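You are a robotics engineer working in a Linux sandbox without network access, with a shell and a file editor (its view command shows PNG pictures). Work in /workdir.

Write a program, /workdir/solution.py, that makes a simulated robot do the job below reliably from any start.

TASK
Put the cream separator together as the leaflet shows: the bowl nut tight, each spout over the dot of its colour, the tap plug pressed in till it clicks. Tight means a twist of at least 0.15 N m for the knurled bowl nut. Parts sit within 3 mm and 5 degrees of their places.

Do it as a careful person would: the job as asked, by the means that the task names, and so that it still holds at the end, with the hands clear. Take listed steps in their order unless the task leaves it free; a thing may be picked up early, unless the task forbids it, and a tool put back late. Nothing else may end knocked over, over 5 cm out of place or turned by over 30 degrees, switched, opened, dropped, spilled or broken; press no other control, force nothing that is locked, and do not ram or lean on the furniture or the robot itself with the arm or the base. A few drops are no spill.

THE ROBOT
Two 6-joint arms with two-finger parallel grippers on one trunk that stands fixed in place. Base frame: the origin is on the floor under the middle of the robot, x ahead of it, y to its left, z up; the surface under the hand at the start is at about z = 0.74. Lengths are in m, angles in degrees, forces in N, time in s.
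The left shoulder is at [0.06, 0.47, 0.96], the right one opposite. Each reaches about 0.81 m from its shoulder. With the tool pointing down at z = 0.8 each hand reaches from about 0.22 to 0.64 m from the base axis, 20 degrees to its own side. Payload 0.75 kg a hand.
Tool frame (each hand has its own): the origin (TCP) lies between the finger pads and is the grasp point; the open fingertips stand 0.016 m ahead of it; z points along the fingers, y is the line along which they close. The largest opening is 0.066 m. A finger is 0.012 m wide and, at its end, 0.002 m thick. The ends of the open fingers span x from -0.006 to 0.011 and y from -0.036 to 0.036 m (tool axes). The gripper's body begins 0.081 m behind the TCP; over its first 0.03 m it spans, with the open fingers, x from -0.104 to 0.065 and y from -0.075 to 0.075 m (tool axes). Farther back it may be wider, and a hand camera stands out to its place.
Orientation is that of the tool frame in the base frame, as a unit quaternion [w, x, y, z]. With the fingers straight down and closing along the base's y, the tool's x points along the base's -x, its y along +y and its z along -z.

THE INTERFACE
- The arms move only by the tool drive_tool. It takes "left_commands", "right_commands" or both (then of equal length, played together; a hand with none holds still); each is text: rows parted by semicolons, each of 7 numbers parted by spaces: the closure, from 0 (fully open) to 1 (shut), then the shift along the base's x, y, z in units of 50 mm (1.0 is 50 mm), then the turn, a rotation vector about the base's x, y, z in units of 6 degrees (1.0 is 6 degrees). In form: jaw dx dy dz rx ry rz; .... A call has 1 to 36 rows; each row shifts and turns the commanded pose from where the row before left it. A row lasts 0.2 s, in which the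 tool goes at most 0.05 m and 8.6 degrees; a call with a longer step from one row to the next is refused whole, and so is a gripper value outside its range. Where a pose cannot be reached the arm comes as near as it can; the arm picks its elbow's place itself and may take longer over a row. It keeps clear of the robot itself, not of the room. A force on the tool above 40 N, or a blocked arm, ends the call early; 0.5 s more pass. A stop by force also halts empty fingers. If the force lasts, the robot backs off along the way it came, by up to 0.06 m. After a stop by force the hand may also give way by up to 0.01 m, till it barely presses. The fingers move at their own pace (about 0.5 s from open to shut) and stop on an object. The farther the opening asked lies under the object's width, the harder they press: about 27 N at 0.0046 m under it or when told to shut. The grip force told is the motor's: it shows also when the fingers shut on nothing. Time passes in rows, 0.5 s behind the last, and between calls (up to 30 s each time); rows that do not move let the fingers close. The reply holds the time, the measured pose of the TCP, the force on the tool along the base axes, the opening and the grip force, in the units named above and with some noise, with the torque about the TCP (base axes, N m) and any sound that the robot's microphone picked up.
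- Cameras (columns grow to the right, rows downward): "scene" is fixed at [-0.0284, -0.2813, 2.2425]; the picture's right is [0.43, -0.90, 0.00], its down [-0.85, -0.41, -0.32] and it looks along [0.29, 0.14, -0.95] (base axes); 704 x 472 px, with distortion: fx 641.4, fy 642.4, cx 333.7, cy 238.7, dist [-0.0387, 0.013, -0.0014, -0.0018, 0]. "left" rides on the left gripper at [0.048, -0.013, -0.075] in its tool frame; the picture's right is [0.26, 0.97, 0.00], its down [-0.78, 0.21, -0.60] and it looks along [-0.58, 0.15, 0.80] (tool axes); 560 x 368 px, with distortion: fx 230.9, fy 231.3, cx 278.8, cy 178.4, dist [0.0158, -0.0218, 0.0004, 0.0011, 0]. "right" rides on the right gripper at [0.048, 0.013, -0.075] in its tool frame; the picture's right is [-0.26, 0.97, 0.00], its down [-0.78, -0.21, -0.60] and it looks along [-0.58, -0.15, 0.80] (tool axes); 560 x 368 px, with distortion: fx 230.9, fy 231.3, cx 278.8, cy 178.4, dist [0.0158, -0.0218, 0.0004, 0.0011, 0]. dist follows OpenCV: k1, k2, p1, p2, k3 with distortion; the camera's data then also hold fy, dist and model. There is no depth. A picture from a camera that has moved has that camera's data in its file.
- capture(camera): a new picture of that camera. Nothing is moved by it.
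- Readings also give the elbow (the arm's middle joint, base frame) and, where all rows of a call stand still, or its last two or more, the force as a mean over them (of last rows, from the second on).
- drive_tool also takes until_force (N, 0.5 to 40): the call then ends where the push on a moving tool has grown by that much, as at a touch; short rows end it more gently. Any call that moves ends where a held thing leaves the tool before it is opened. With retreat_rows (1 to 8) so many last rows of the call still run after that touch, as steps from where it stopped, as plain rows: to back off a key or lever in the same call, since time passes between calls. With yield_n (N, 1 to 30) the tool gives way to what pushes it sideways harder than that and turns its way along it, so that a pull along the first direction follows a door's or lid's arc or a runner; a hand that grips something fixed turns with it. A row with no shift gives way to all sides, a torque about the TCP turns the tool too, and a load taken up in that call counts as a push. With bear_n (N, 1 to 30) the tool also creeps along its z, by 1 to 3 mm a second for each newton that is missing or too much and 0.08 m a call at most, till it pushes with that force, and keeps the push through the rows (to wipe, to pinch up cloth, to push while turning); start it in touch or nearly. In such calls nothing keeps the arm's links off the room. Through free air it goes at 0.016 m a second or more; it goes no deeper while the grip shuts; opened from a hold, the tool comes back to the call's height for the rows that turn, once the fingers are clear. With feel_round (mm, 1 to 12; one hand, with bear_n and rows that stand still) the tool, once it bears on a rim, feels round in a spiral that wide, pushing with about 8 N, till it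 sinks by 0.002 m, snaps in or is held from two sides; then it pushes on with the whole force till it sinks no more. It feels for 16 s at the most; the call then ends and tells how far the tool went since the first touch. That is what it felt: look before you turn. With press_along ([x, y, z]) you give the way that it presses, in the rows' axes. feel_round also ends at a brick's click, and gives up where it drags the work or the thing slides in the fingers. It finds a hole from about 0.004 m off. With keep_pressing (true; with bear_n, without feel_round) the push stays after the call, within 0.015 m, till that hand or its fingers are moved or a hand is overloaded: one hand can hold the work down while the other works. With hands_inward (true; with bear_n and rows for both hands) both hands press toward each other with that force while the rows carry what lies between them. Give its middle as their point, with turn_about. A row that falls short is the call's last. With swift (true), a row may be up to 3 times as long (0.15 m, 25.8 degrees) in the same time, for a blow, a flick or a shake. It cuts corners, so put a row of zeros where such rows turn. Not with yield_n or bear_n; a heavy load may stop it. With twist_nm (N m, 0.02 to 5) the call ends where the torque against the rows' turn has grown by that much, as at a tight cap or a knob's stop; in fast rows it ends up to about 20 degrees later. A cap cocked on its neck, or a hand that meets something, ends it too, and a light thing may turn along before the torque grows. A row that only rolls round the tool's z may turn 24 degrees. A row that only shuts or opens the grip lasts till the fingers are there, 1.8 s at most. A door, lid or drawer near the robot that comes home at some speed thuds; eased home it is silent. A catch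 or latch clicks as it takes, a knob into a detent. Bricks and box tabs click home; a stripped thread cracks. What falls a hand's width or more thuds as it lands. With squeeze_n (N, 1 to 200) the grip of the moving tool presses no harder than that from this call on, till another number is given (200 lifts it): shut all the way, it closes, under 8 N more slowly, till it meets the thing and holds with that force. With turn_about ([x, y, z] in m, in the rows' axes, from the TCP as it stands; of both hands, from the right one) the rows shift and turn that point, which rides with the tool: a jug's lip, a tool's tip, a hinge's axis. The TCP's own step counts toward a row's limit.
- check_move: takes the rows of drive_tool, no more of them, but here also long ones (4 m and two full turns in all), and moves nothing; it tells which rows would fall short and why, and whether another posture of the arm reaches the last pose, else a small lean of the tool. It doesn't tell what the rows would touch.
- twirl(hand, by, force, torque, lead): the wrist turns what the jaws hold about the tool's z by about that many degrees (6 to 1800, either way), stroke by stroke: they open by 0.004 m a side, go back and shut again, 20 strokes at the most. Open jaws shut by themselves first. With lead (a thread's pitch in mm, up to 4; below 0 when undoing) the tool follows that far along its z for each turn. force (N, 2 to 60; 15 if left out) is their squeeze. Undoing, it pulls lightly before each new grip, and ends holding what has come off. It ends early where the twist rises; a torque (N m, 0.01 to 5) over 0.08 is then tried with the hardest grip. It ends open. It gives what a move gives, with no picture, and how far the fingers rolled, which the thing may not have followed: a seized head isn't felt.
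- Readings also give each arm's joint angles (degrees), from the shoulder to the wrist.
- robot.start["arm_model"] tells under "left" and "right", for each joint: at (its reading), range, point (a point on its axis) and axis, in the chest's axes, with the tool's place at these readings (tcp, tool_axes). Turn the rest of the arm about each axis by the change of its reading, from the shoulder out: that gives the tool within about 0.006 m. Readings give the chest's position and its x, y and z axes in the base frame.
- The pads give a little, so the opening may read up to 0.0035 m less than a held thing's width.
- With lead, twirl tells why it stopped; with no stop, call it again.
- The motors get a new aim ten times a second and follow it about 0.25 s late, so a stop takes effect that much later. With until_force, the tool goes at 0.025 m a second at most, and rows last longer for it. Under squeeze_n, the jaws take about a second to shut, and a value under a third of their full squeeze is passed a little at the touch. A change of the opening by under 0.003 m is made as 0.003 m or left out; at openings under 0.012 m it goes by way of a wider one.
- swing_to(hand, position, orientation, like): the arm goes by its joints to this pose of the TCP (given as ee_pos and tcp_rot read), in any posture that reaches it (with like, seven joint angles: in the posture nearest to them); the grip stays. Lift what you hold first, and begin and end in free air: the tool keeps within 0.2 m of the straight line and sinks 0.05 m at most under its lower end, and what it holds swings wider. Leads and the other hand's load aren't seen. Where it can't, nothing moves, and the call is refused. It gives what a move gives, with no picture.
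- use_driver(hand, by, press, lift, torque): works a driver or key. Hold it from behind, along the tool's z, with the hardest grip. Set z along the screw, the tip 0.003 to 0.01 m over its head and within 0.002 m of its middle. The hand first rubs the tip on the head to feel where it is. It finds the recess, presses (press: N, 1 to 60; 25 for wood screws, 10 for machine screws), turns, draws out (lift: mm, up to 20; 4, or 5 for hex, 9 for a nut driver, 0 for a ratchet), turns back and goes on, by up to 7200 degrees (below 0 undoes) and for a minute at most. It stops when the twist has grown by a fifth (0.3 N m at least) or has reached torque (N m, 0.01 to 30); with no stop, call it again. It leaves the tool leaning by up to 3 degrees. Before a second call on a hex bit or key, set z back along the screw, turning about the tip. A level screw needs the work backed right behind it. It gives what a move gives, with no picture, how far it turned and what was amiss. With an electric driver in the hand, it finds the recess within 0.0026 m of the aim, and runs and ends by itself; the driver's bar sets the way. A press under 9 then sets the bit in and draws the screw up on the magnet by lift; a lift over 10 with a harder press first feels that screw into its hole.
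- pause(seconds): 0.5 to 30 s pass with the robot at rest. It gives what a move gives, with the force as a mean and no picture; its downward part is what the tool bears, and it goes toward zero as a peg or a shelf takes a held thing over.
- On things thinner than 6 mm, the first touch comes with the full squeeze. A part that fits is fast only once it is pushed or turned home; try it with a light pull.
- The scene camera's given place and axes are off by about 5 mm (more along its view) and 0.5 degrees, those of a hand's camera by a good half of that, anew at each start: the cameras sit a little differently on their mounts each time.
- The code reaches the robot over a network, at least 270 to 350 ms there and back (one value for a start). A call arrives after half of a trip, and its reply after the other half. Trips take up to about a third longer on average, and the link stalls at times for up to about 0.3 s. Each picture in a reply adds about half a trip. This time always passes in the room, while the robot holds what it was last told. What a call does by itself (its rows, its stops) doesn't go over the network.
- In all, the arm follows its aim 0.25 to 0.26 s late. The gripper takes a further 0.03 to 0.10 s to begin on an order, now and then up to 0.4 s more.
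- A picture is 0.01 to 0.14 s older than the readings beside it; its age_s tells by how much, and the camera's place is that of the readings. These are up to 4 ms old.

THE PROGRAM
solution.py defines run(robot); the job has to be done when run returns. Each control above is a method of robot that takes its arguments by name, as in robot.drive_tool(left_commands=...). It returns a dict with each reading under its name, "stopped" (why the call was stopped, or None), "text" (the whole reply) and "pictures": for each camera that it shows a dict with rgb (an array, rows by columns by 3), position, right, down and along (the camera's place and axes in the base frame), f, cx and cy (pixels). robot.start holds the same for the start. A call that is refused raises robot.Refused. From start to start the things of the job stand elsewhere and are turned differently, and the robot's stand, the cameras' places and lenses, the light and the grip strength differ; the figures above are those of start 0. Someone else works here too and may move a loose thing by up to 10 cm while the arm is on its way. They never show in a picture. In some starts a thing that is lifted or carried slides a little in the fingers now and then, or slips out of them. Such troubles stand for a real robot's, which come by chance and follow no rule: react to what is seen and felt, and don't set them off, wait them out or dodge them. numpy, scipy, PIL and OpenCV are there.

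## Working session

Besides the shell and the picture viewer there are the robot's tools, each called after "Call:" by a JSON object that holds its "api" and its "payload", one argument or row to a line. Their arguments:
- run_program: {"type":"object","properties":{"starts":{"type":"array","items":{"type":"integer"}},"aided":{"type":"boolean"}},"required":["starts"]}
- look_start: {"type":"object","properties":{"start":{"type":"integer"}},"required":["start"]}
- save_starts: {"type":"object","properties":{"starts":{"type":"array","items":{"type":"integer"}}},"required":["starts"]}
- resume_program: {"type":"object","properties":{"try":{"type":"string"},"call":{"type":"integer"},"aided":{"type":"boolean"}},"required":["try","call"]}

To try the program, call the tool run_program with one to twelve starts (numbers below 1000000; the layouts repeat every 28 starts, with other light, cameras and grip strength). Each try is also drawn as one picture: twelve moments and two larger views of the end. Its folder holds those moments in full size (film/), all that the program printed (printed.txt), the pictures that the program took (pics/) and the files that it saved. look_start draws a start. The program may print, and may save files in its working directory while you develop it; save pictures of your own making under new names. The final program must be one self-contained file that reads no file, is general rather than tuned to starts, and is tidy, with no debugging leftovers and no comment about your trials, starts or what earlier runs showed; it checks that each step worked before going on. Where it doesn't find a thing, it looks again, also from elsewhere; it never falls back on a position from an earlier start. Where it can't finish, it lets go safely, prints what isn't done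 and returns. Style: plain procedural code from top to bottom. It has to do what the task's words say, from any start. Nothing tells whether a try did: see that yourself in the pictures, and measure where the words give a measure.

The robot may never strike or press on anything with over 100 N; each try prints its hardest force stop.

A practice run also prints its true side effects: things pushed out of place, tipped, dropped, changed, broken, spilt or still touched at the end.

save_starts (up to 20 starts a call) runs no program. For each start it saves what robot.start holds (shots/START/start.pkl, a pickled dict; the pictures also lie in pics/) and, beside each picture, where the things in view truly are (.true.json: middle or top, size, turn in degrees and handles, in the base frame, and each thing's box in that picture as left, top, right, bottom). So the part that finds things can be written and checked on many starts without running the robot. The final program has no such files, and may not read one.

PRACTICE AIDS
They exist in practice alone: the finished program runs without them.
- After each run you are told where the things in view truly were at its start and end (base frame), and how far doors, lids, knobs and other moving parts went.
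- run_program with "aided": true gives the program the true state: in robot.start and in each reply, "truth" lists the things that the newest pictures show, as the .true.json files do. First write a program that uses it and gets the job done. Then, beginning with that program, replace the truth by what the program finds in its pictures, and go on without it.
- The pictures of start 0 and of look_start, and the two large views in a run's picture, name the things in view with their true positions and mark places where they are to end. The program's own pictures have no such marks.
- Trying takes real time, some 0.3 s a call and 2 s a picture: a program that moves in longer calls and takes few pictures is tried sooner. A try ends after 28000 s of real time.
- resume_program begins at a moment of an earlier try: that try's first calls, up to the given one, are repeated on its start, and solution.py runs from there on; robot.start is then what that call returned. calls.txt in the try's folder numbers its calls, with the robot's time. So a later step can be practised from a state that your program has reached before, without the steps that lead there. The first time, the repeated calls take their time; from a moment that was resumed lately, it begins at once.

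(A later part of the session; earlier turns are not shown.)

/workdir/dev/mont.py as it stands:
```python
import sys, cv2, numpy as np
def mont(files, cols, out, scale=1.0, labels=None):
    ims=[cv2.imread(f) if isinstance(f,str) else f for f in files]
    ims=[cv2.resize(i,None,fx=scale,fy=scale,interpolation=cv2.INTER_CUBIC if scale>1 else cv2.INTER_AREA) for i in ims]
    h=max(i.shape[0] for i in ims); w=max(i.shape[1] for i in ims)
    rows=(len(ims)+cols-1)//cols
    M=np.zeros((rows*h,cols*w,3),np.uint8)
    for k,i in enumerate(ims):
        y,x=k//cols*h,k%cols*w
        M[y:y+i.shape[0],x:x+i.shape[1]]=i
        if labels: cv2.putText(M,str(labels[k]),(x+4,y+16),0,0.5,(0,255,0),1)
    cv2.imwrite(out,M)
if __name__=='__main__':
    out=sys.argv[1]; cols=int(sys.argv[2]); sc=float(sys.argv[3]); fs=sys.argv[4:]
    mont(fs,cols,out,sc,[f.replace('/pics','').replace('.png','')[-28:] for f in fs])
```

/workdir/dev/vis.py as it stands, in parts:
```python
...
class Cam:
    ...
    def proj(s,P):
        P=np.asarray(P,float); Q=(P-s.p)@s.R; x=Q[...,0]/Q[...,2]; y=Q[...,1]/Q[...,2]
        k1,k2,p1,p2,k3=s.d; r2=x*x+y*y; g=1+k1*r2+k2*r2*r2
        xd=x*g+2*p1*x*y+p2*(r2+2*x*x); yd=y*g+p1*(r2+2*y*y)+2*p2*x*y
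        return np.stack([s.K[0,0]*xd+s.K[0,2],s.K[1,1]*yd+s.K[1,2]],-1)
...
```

View /workdir/tmp/m.png

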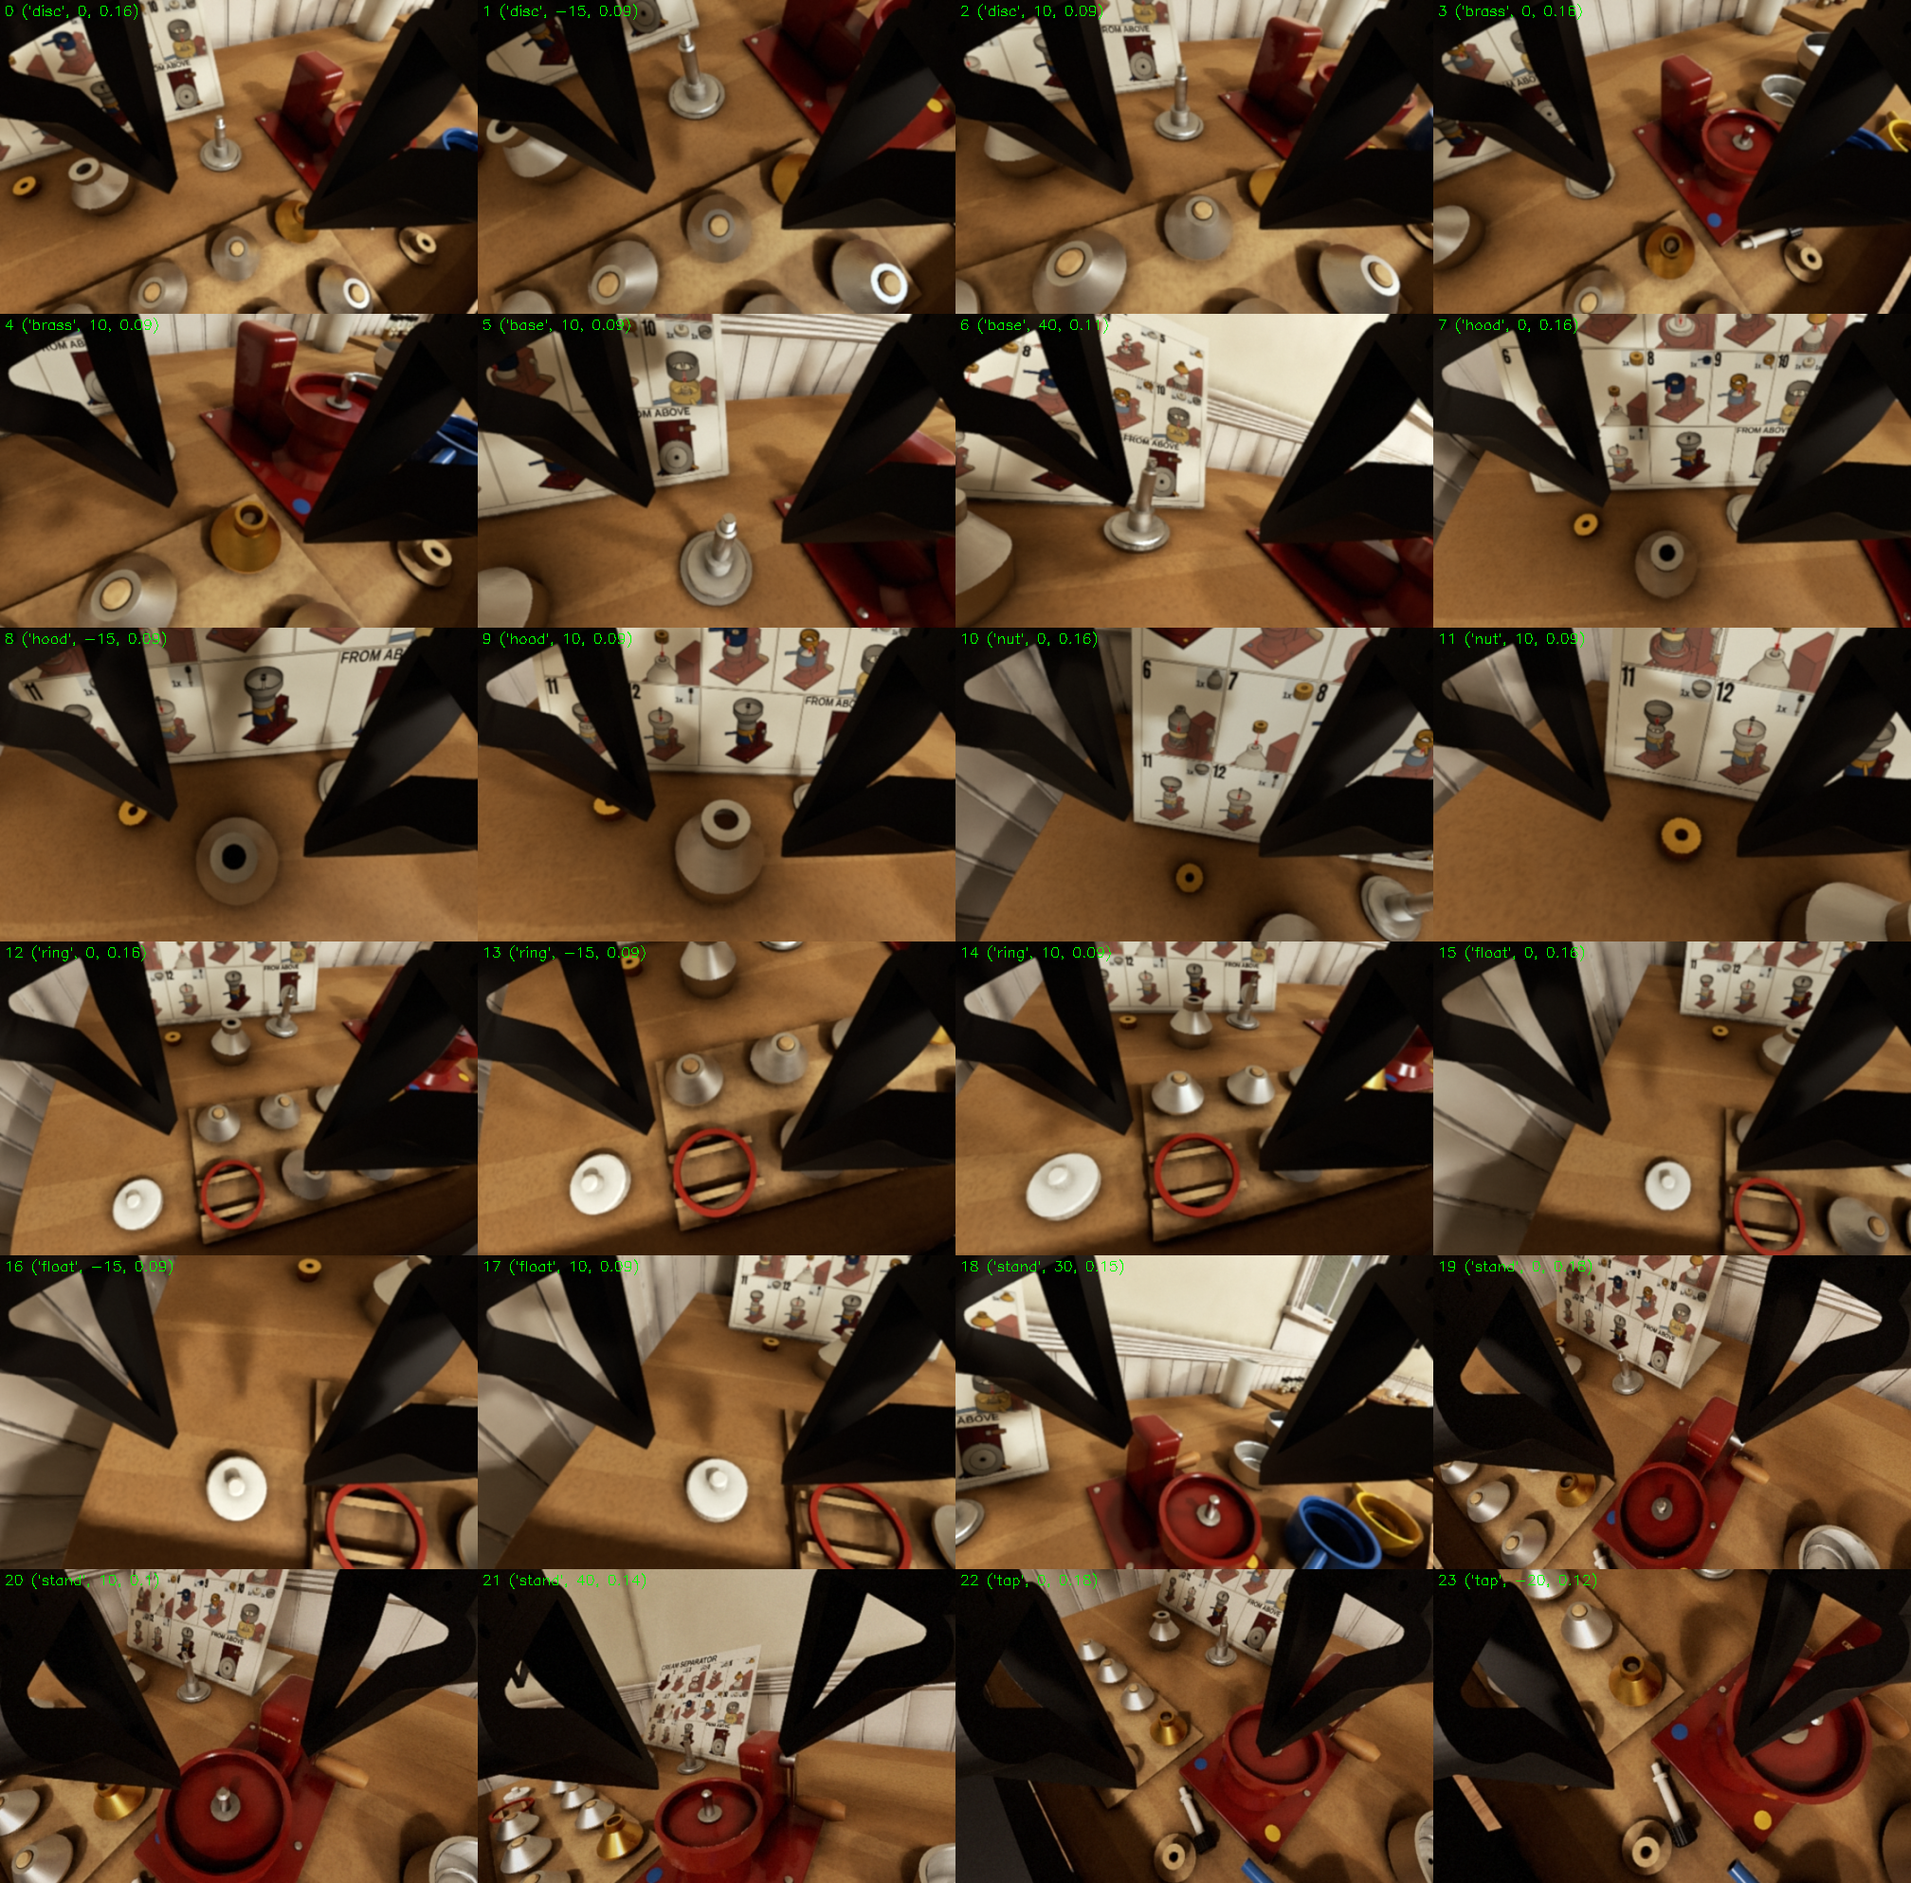

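View /workdir/tmp/m2.png

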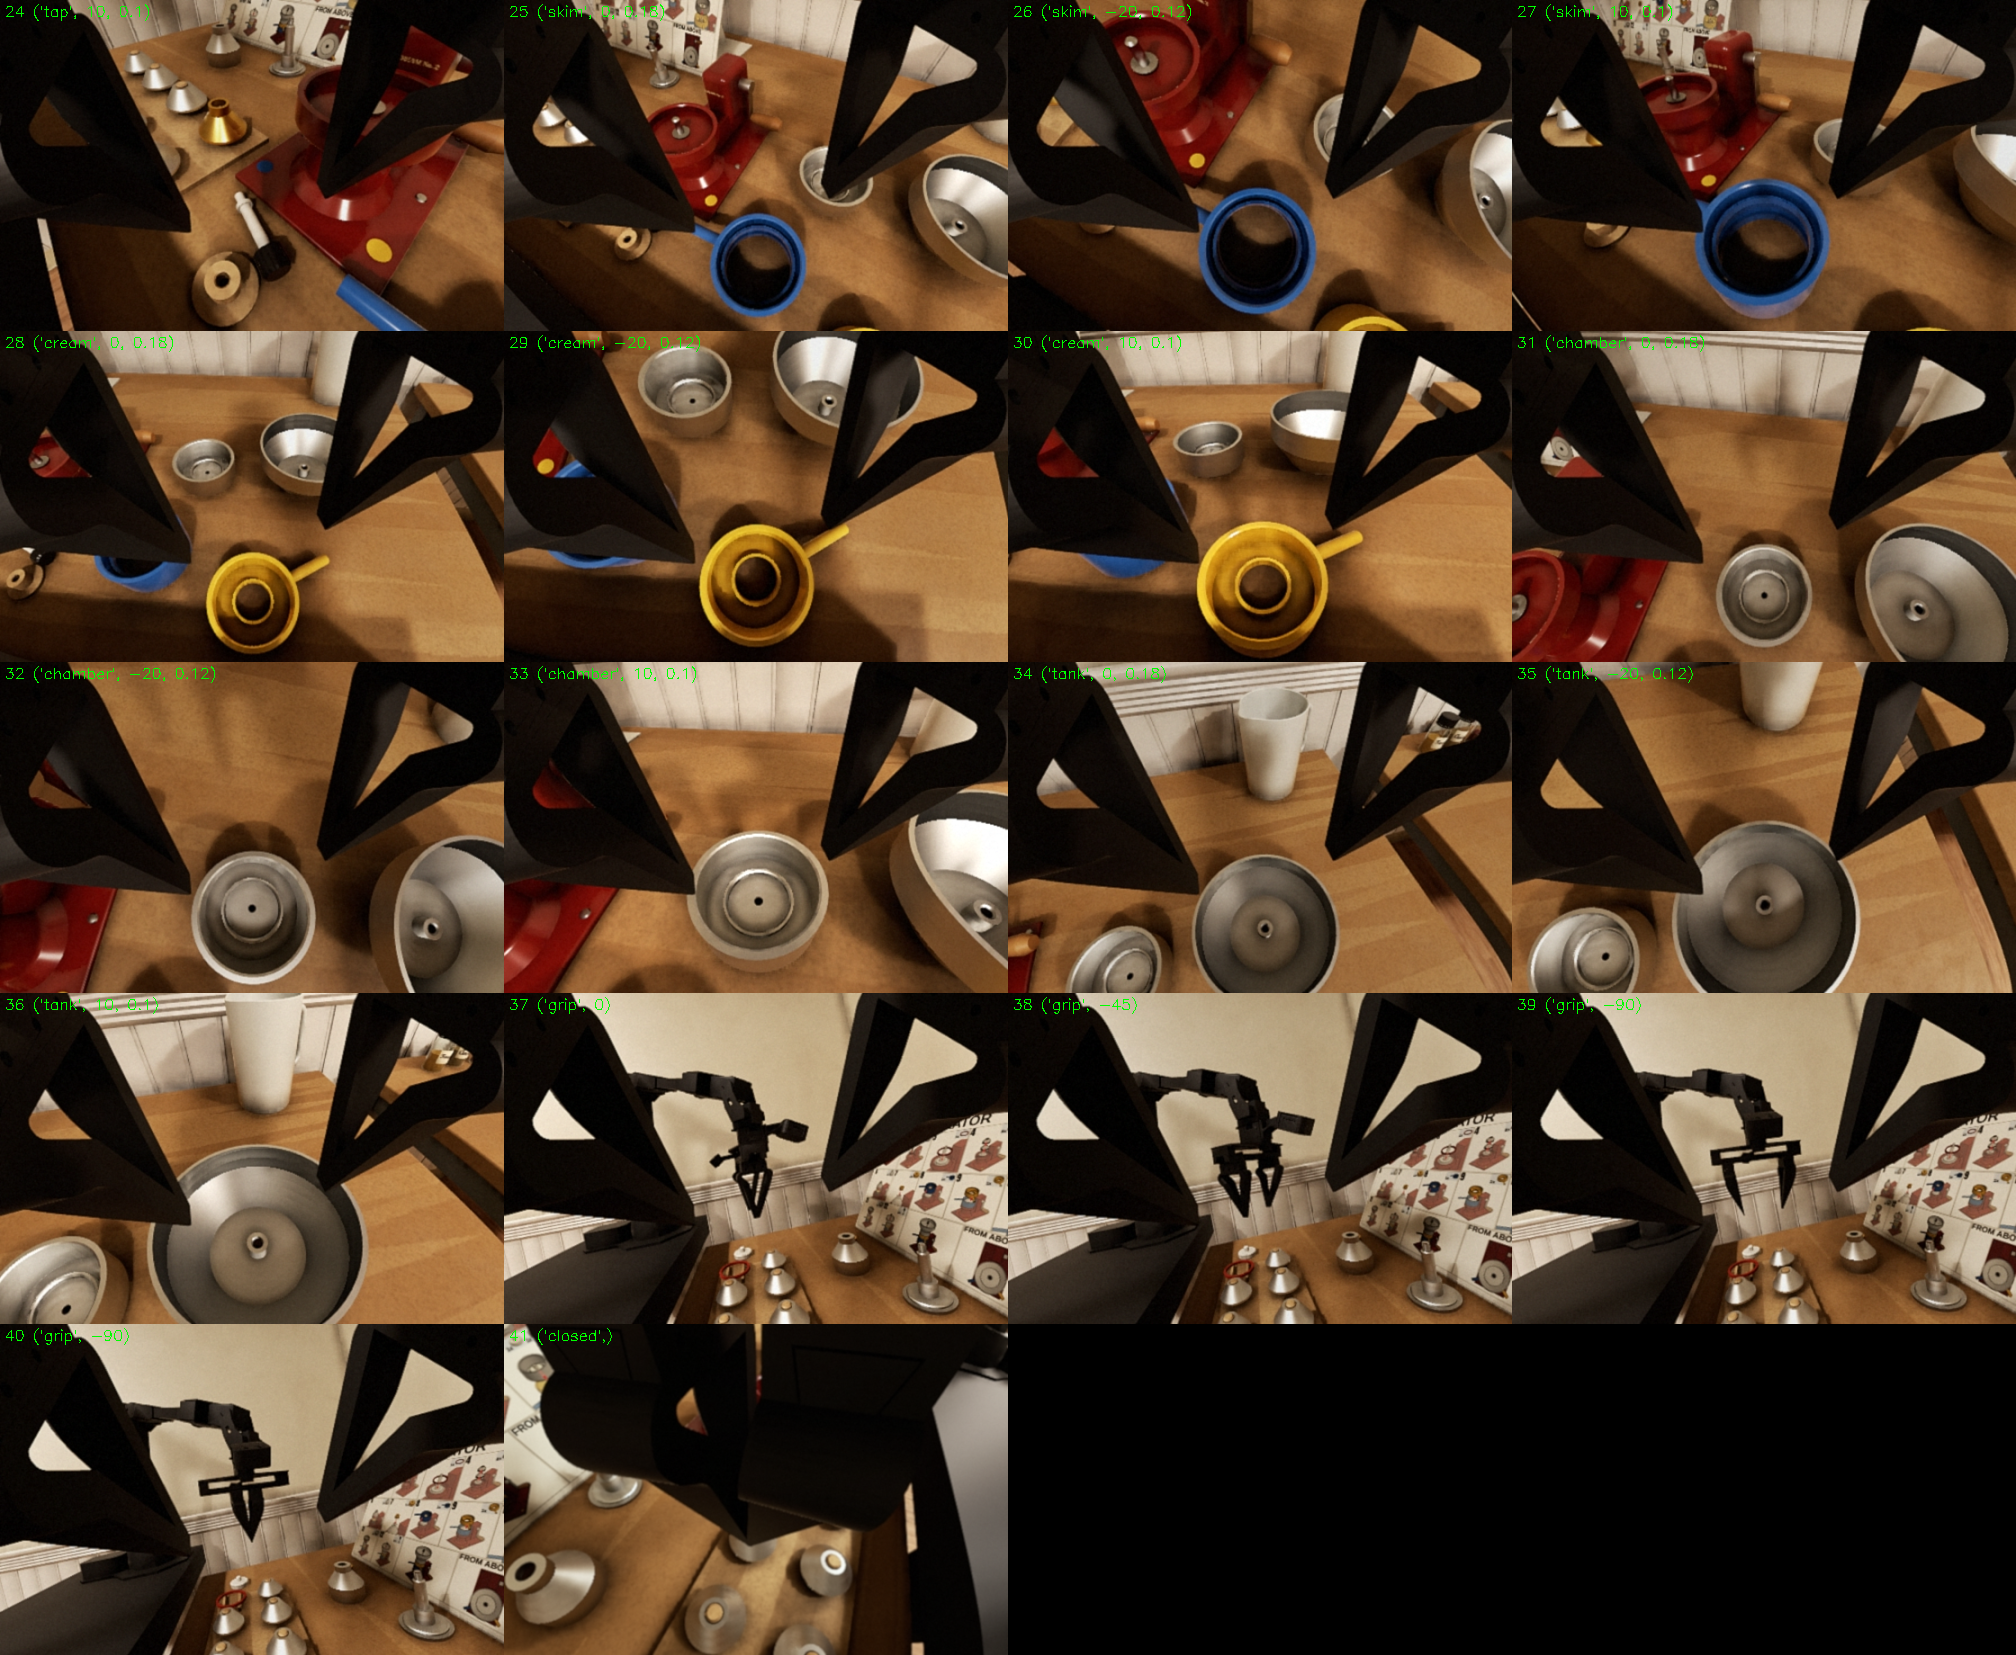

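```bash
cd /workdir; cat > dev/fitbox.py <<'E'
import sys; sys.path.insert(0,'dev')
from vis import *
import vis
from scipy.sparse import lil_matrix
L=pickle.load(open('runs/005_start0/log.pkl','rb'))
print(type(L[0][2]['truth']), L[0][2]['truth'][:2] if isinstance(L[0][2]['truth'],list) else L[0][2]['truth'].keys())
V=[]
for t,c,r in L[:41]:
    th=r['truth']; th=th['things'] if isinstance(th,dict) else th
    V.append((Cam(r['pictures'][c]),th))
print([sum('box' in t for t in v[1]) for v in V])
E
python3 dev/fitbox.py; ls runs/005_start0/pics | head -12
```

```text
<class 'list'> [{'name': 'bowl base', 'centre': [0.517, 0.075, 0.783], 'size': [0.07, 0.07, 0.087], 'yaw': -105.0, 'tilt': 0, 'foot_top_z': [0.74, 0.827]}, {'name': 'sealing ring', 'centre': [0.278, 0.307, 0.76], 'size': [0.07, 0.07, 0.005], 'yaw': -91.0, 'tilt': 0, 'foot_top_z': [0.758, 0.763]}]
[0, 0, 0, 0, 0, 0, 0, 0, 0, 0, 0, 0, 0, 0, 0, 0, 0, 0, 0, 0, 0, 0, 0, 0, 0, 0, 0, 0, 0, 0, 0, 0, 0, 0, 0, 0, 0, 0, 0, 0, 0]
000_left.json
000_left.png
000_right.json
000_right.png
000_scene.json
000_scene.png
006_left.json
006_left.png
008_left.json
008_left.png
011_left.json
011_left.png
```

```bash
cd /workdir; python3 - <<'E'
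import pickle,cv2,sys
sys.path.insert(0,'dev')
from mont import mont
L=pickle.load(open('runs/005_start0/log.pkl','rb'))
def crop(i,x,y,w,h,s):
    im=cv2.rotate(L[i][2]['pictures'][L[i][1]]['rgb'][...,::-1],cv2.ROTATE_180)[y:y+h,x:x+w]
    return cv2.resize(im,None,fx=s,fy=s,interpolation=cv2.INTER_CUBIC)
mont([crop(6,150,150,130,150,3.6),crop(1,190,20,130,150,3.6),crop(5,215,210,130,150,3.6),crop(4,225,190,130,150,3.6),
crop(2,55,218,130,150,3.6),crop(40,330,218,130,150,3.6),crop(14,200,40,130,150,3.6),crop(24,200,200,140,165,3.3)],4,'tmp/m.png',1)
mont([crop(37,190,80,180,190,3),crop(39,190,80,180,190,3),crop(21,200,170,250,190,2.4)],3,'tmp/m2.png',1)
E
```

```text
(no output)
```

View /workdir/tmp/m.png

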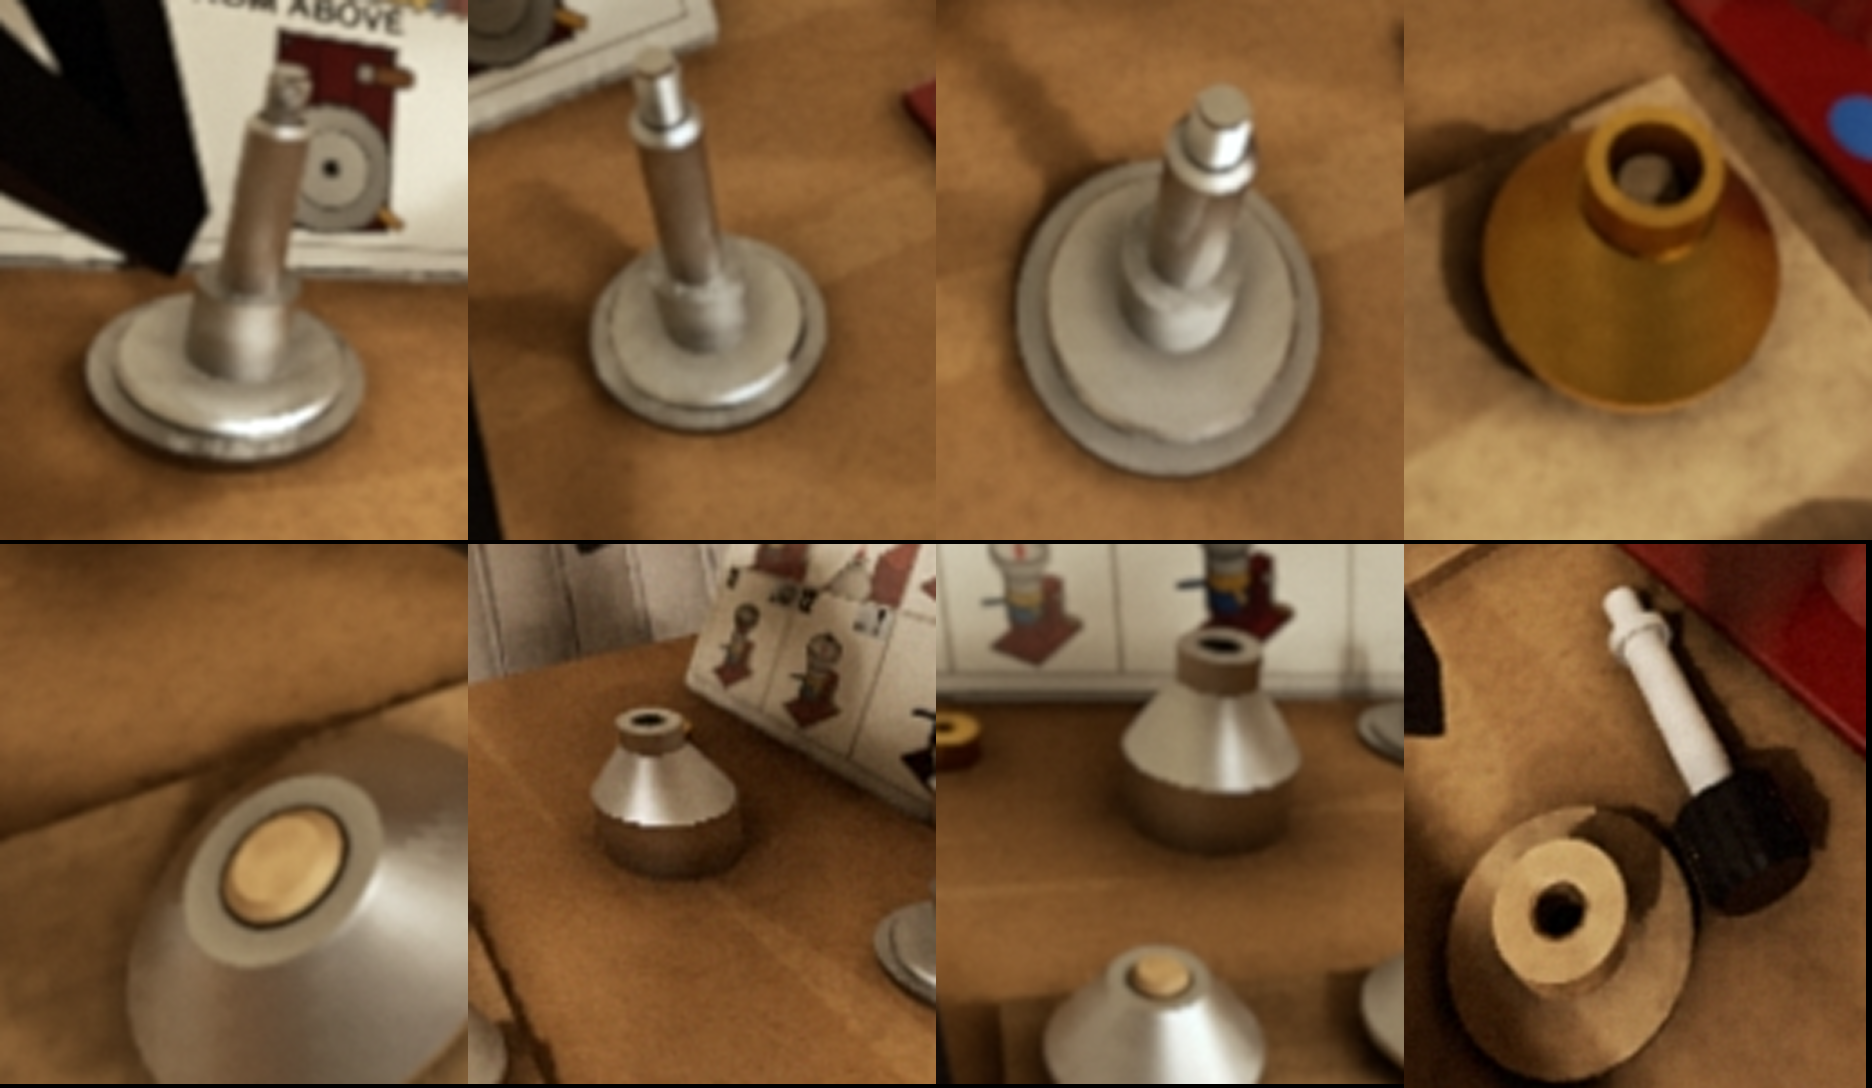

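View /workdir/tmp/m2.png

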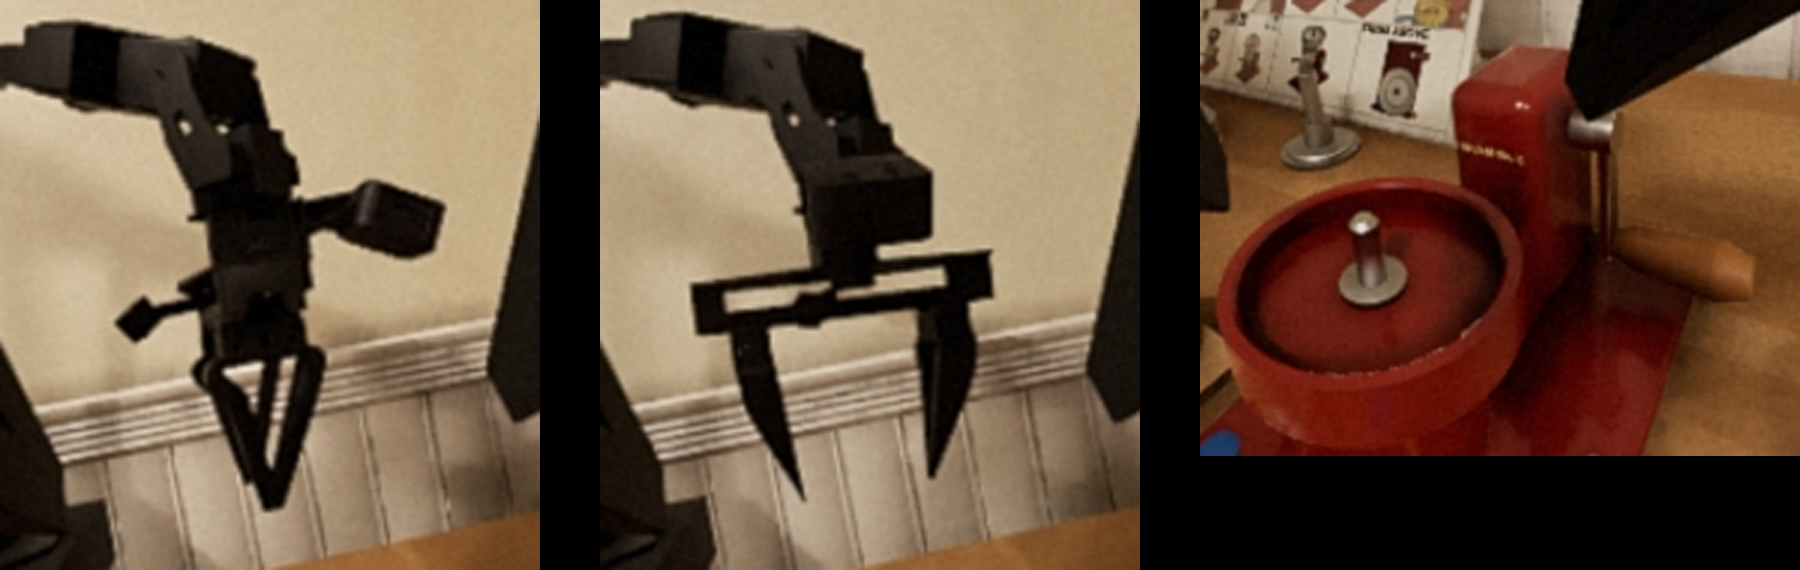

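```bash
cd /workdir
cat > dev/trk.py <<'E'
from vis import *
from scipy.ndimage import map_coordinates
def hidden(P, eye, segs, gap=0.0012):
    """which points have a surface of revolution between them and the eye; segs: (n,4) r0 z0 r1 z1"""
    D = eye - P; L = np.linalg.norm(D, axis=1, keepdims=True); D = D / L
    r0, z0, r1, z1 = segs.T; dz = z1 - z0; flat = np.abs(dz) < 1e-6
    b = (r1 - r0) / np.where(flat, 1, dz)
    x, y, z = P[:, :1], P[:, 1:2], P[:, 2:]; u, v, w = D[:, :1], D[:, 1:2], D[:, 2:]
    a = r0 + b * (z - z0)
    A = u * u + v * v - (b * w) ** 2; B = x * u + y * v - a * b * w; C = x * x + y * y - a * a
    disc = B * B - A * C
    with np.errstate(all='ignore'):
        s = np.sqrt(disc); out = np.zeros(A.shape, bool)
        for t in ((-B - s) / A, (-B + s) / A):
            k = (z + t * w - z0) / dz
            out |= (t > gap) & (t < L) & (k >= 0) & (k <= 1) & ~flat
        t = (z0 - z) / w; rr = np.hypot(x + t * u, y + t * v)
        out |= flat & (t > gap) & (t < L) & ((rr - r0) * (rr - r1) <= 0)
    return out.any(1)
def samples(prof, eye, spacing):
    """(kind, index, u) samples: circles at the profile's corners and the sides' silhouettes"""
    S = []
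    for i, (r, z) in enumerate(prof):
        if r > 0.001:
            n = max(12, int(2 * np.pi * r / spacing)); S += [(0, i, a) for a in (np.arange(n) + 0.5) * 2 * np.pi / n]
    for i in range(len(prof) - 1):
        if abs(prof[i + 1][1] - prof[i][1]) > 0.003:
            n = max(1, int(np.hypot(*(prof[i + 1] - prof[i])) / spacing))
            for sg in (1, -1): S += [(sg, i, u) for u in (np.arange(n) + 0.5) / n]
    return np.array(S)
def points(prof, eye, S):
    k, i, u = S[:, 0], S[:, 1].astype(int), S[:, 2]; j = np.minimum(i + 1, len(prof) - 1)
    d = prof[j] - prof[i]; side = k != 0
    rz_ = prof[i] + d * (u * side)[:, None]
    with np.errstate(all='ignore'):
        c = (prof[i, 0] + d[:, 0] / d[:, 1] * (eye[2] - prof[i, 1])) / np.hypot(eye[0], eye[1])
    ok = ~side | (np.abs(c) < 0.97)
    a = np.where(side, np.arctan2(eye[1], eye[0]) + k * np.arccos(np.clip(np.nan_to_num(c), -1, 1)), u)
    ca, sa = np.cos(a), np.sin(a)
    P = np.stack([rz_[:, 0] * ca, rz_[:, 0] * sa, rz_[:, 1]], 1)
    T = np.where(side[:, None], np.stack([d[:, 0] * ca, d[:, 0] * sa, d[:, 1]], 1), np.stack([-sa, ca, 0 * a], 1))
    return P, T / np.linalg.norm(T, axis=1, keepdims=True), ok
def segs_of(prof): return np.c_[prof[:-1], prof[1:]]
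def visible(prof, eye, S, extra=None):
    P, T, ok = points(prof, eye, S)
    i = S[:, 1].astype(int); d = np.diff(prof, axis=0); n = np.c_[d[:, 1], -d[:, 0]]; n /= np.linalg.norm(n, axis=1, keepdims=True)
    nv = np.r_[n[:1], n] + np.r_[n, n[-1:]]; nv /= np.linalg.norm(nv, axis=1, keepdims=True) + 1e-9
    m = np.where((S[:, 0] != 0)[:, None], n[np.minimum(i, len(n) - 1)], nv[i])
    rad = P[:, :2] / np.linalg.norm(P[:, :2], axis=1, keepdims=True)
    Q = P + 0.0002 * np.c_[rad * m[:, :1], m[:, 1]]
    return ok & ~hidden(Q, eye, segs_of(prof), 0.0001)
def prep(rgb, s=0.7):
    return cv2.GaussianBlur(np.sqrt(rgb.astype(np.float32) + 8) * 16, (0, 0), s)
def normals(cam, P, T):
    uv = cam.proj(P); t = cam.proj(P + 1e-4 * T) - uv; t /= np.linalg.norm(t, axis=1, keepdims=True) + 1e-12
    return uv, np.c_[-t[:, 1], t[:, 0]]
def search(img, uv, n, rng, thr=2.0):
    s = np.arange(-rng - 1, rng + 1.01, 0.5); t = np.c_[n[:, 1], -n[:, 0]]
    prof = 0
    for o in (-1.2, 0, 1.2):
        X = (uv + o * t)[:, None] + s[None, :, None] * n[:, None]
        prof = prof + cv2.remap(img, X[..., 0].astype(np.float32), X[..., 1].astype(np.float32), cv2.INTER_CUBIC, borderMode=cv2.BORDER_REPLICATE) / 3
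    g = np.linalg.norm(prof[:, 2:] - prof[:, :-2], axis=2) / np.sqrt(3); s = s[1:-1]
    pk = (g[:, 1:-1] >= g[:, :-2]) & (g[:, 1:-1] > g[:, 2:]) & (g[:, 1:-1] > thr)
    sc = pk * np.sqrt(g[:, 1:-1]) * np.exp(-0.5 * (s[1:-1] / (0.7 * rng)) ** 2)
    k = sc.argmax(1) + 1; r = np.arange(len(k)); a, b, c = g[r, k - 1], g[r, k], g[r, k + 1]
    off = s[k] + 0.25 * (a - c) / np.minimum(a - 2 * b + c, -1e-6)
    return off, np.where(sc.max(1) > 0, b, 0)
def finger_mask(rgbs):
    m = np.percentile(np.array([r.max(2) for r in rgbs]), 75, axis=0)
    return cv2.dilate((m < 45).astype(np.uint8), np.ones((9, 9))) > 0
E
python3 - <<'E'
import sys; sys.path.insert(0,'dev')
from trk import *
from mont import mont
ims=[]
for h in ['left','right']:
    A=[pickle.load(open(f'shots/{s}/start.pkl','rb'))['pictures'][h] for s in range(30)]
    print(h,[(round(a['f'],1),a['cx'],a['cy'],a['rgb'].shape[:2],a['dist'][0]) for a in A[:6]])
    M=np.mean([np.clip(a['rgb'].max(2)/60.,0,1) for a in A],0); ims.append(cv2.cvtColor((M*255).astype(np.uint8),cv2.COLOR_GRAY2BGR))
for s in (1,2,3,4):
    ims.append(pickle.load(open(f'shots/{s}/start.pkl','rb'))['pictures']['left']['rgb'][...,::-1])
mont(ims,3,'tmp/m.png',1)
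E
```

```text
left [(230.9, 278.8, 178.4, (368, 560), np.float64(0.0158)), (230.9, 278.8, 178.4, (368, 560), np.float64(0.0158)), (230.9, 278.8, 178.4, (368, 560), np.float64(0.0158)), (230.9, 278.8, 178.4, (368, 560), np.float64(0.0158)), (230.9, 278.8, 178.4, (368, 560), np.float64(0.0158)), (230.9, 278.8, 178.4, (368, 560), np.float64(0.0158))]
right [(230.9, 278.8, 178.4, (368, 560), np.float64(0.0158)), (230.9, 278.8, 178.4, (368, 560), np.float64(0.0158)), (230.9, 278.8, 178.4, (368, 560), np.float64(0.0158)), (230.9, 278.8, 178.4, (368, 560), np.float64(0.0158)), (230.9, 278.8, 178.4, (368, 560), np.float64(0.0158)), (230.9, 278.8, 178.4, (368, 560), np.float64(0.0158))]
```

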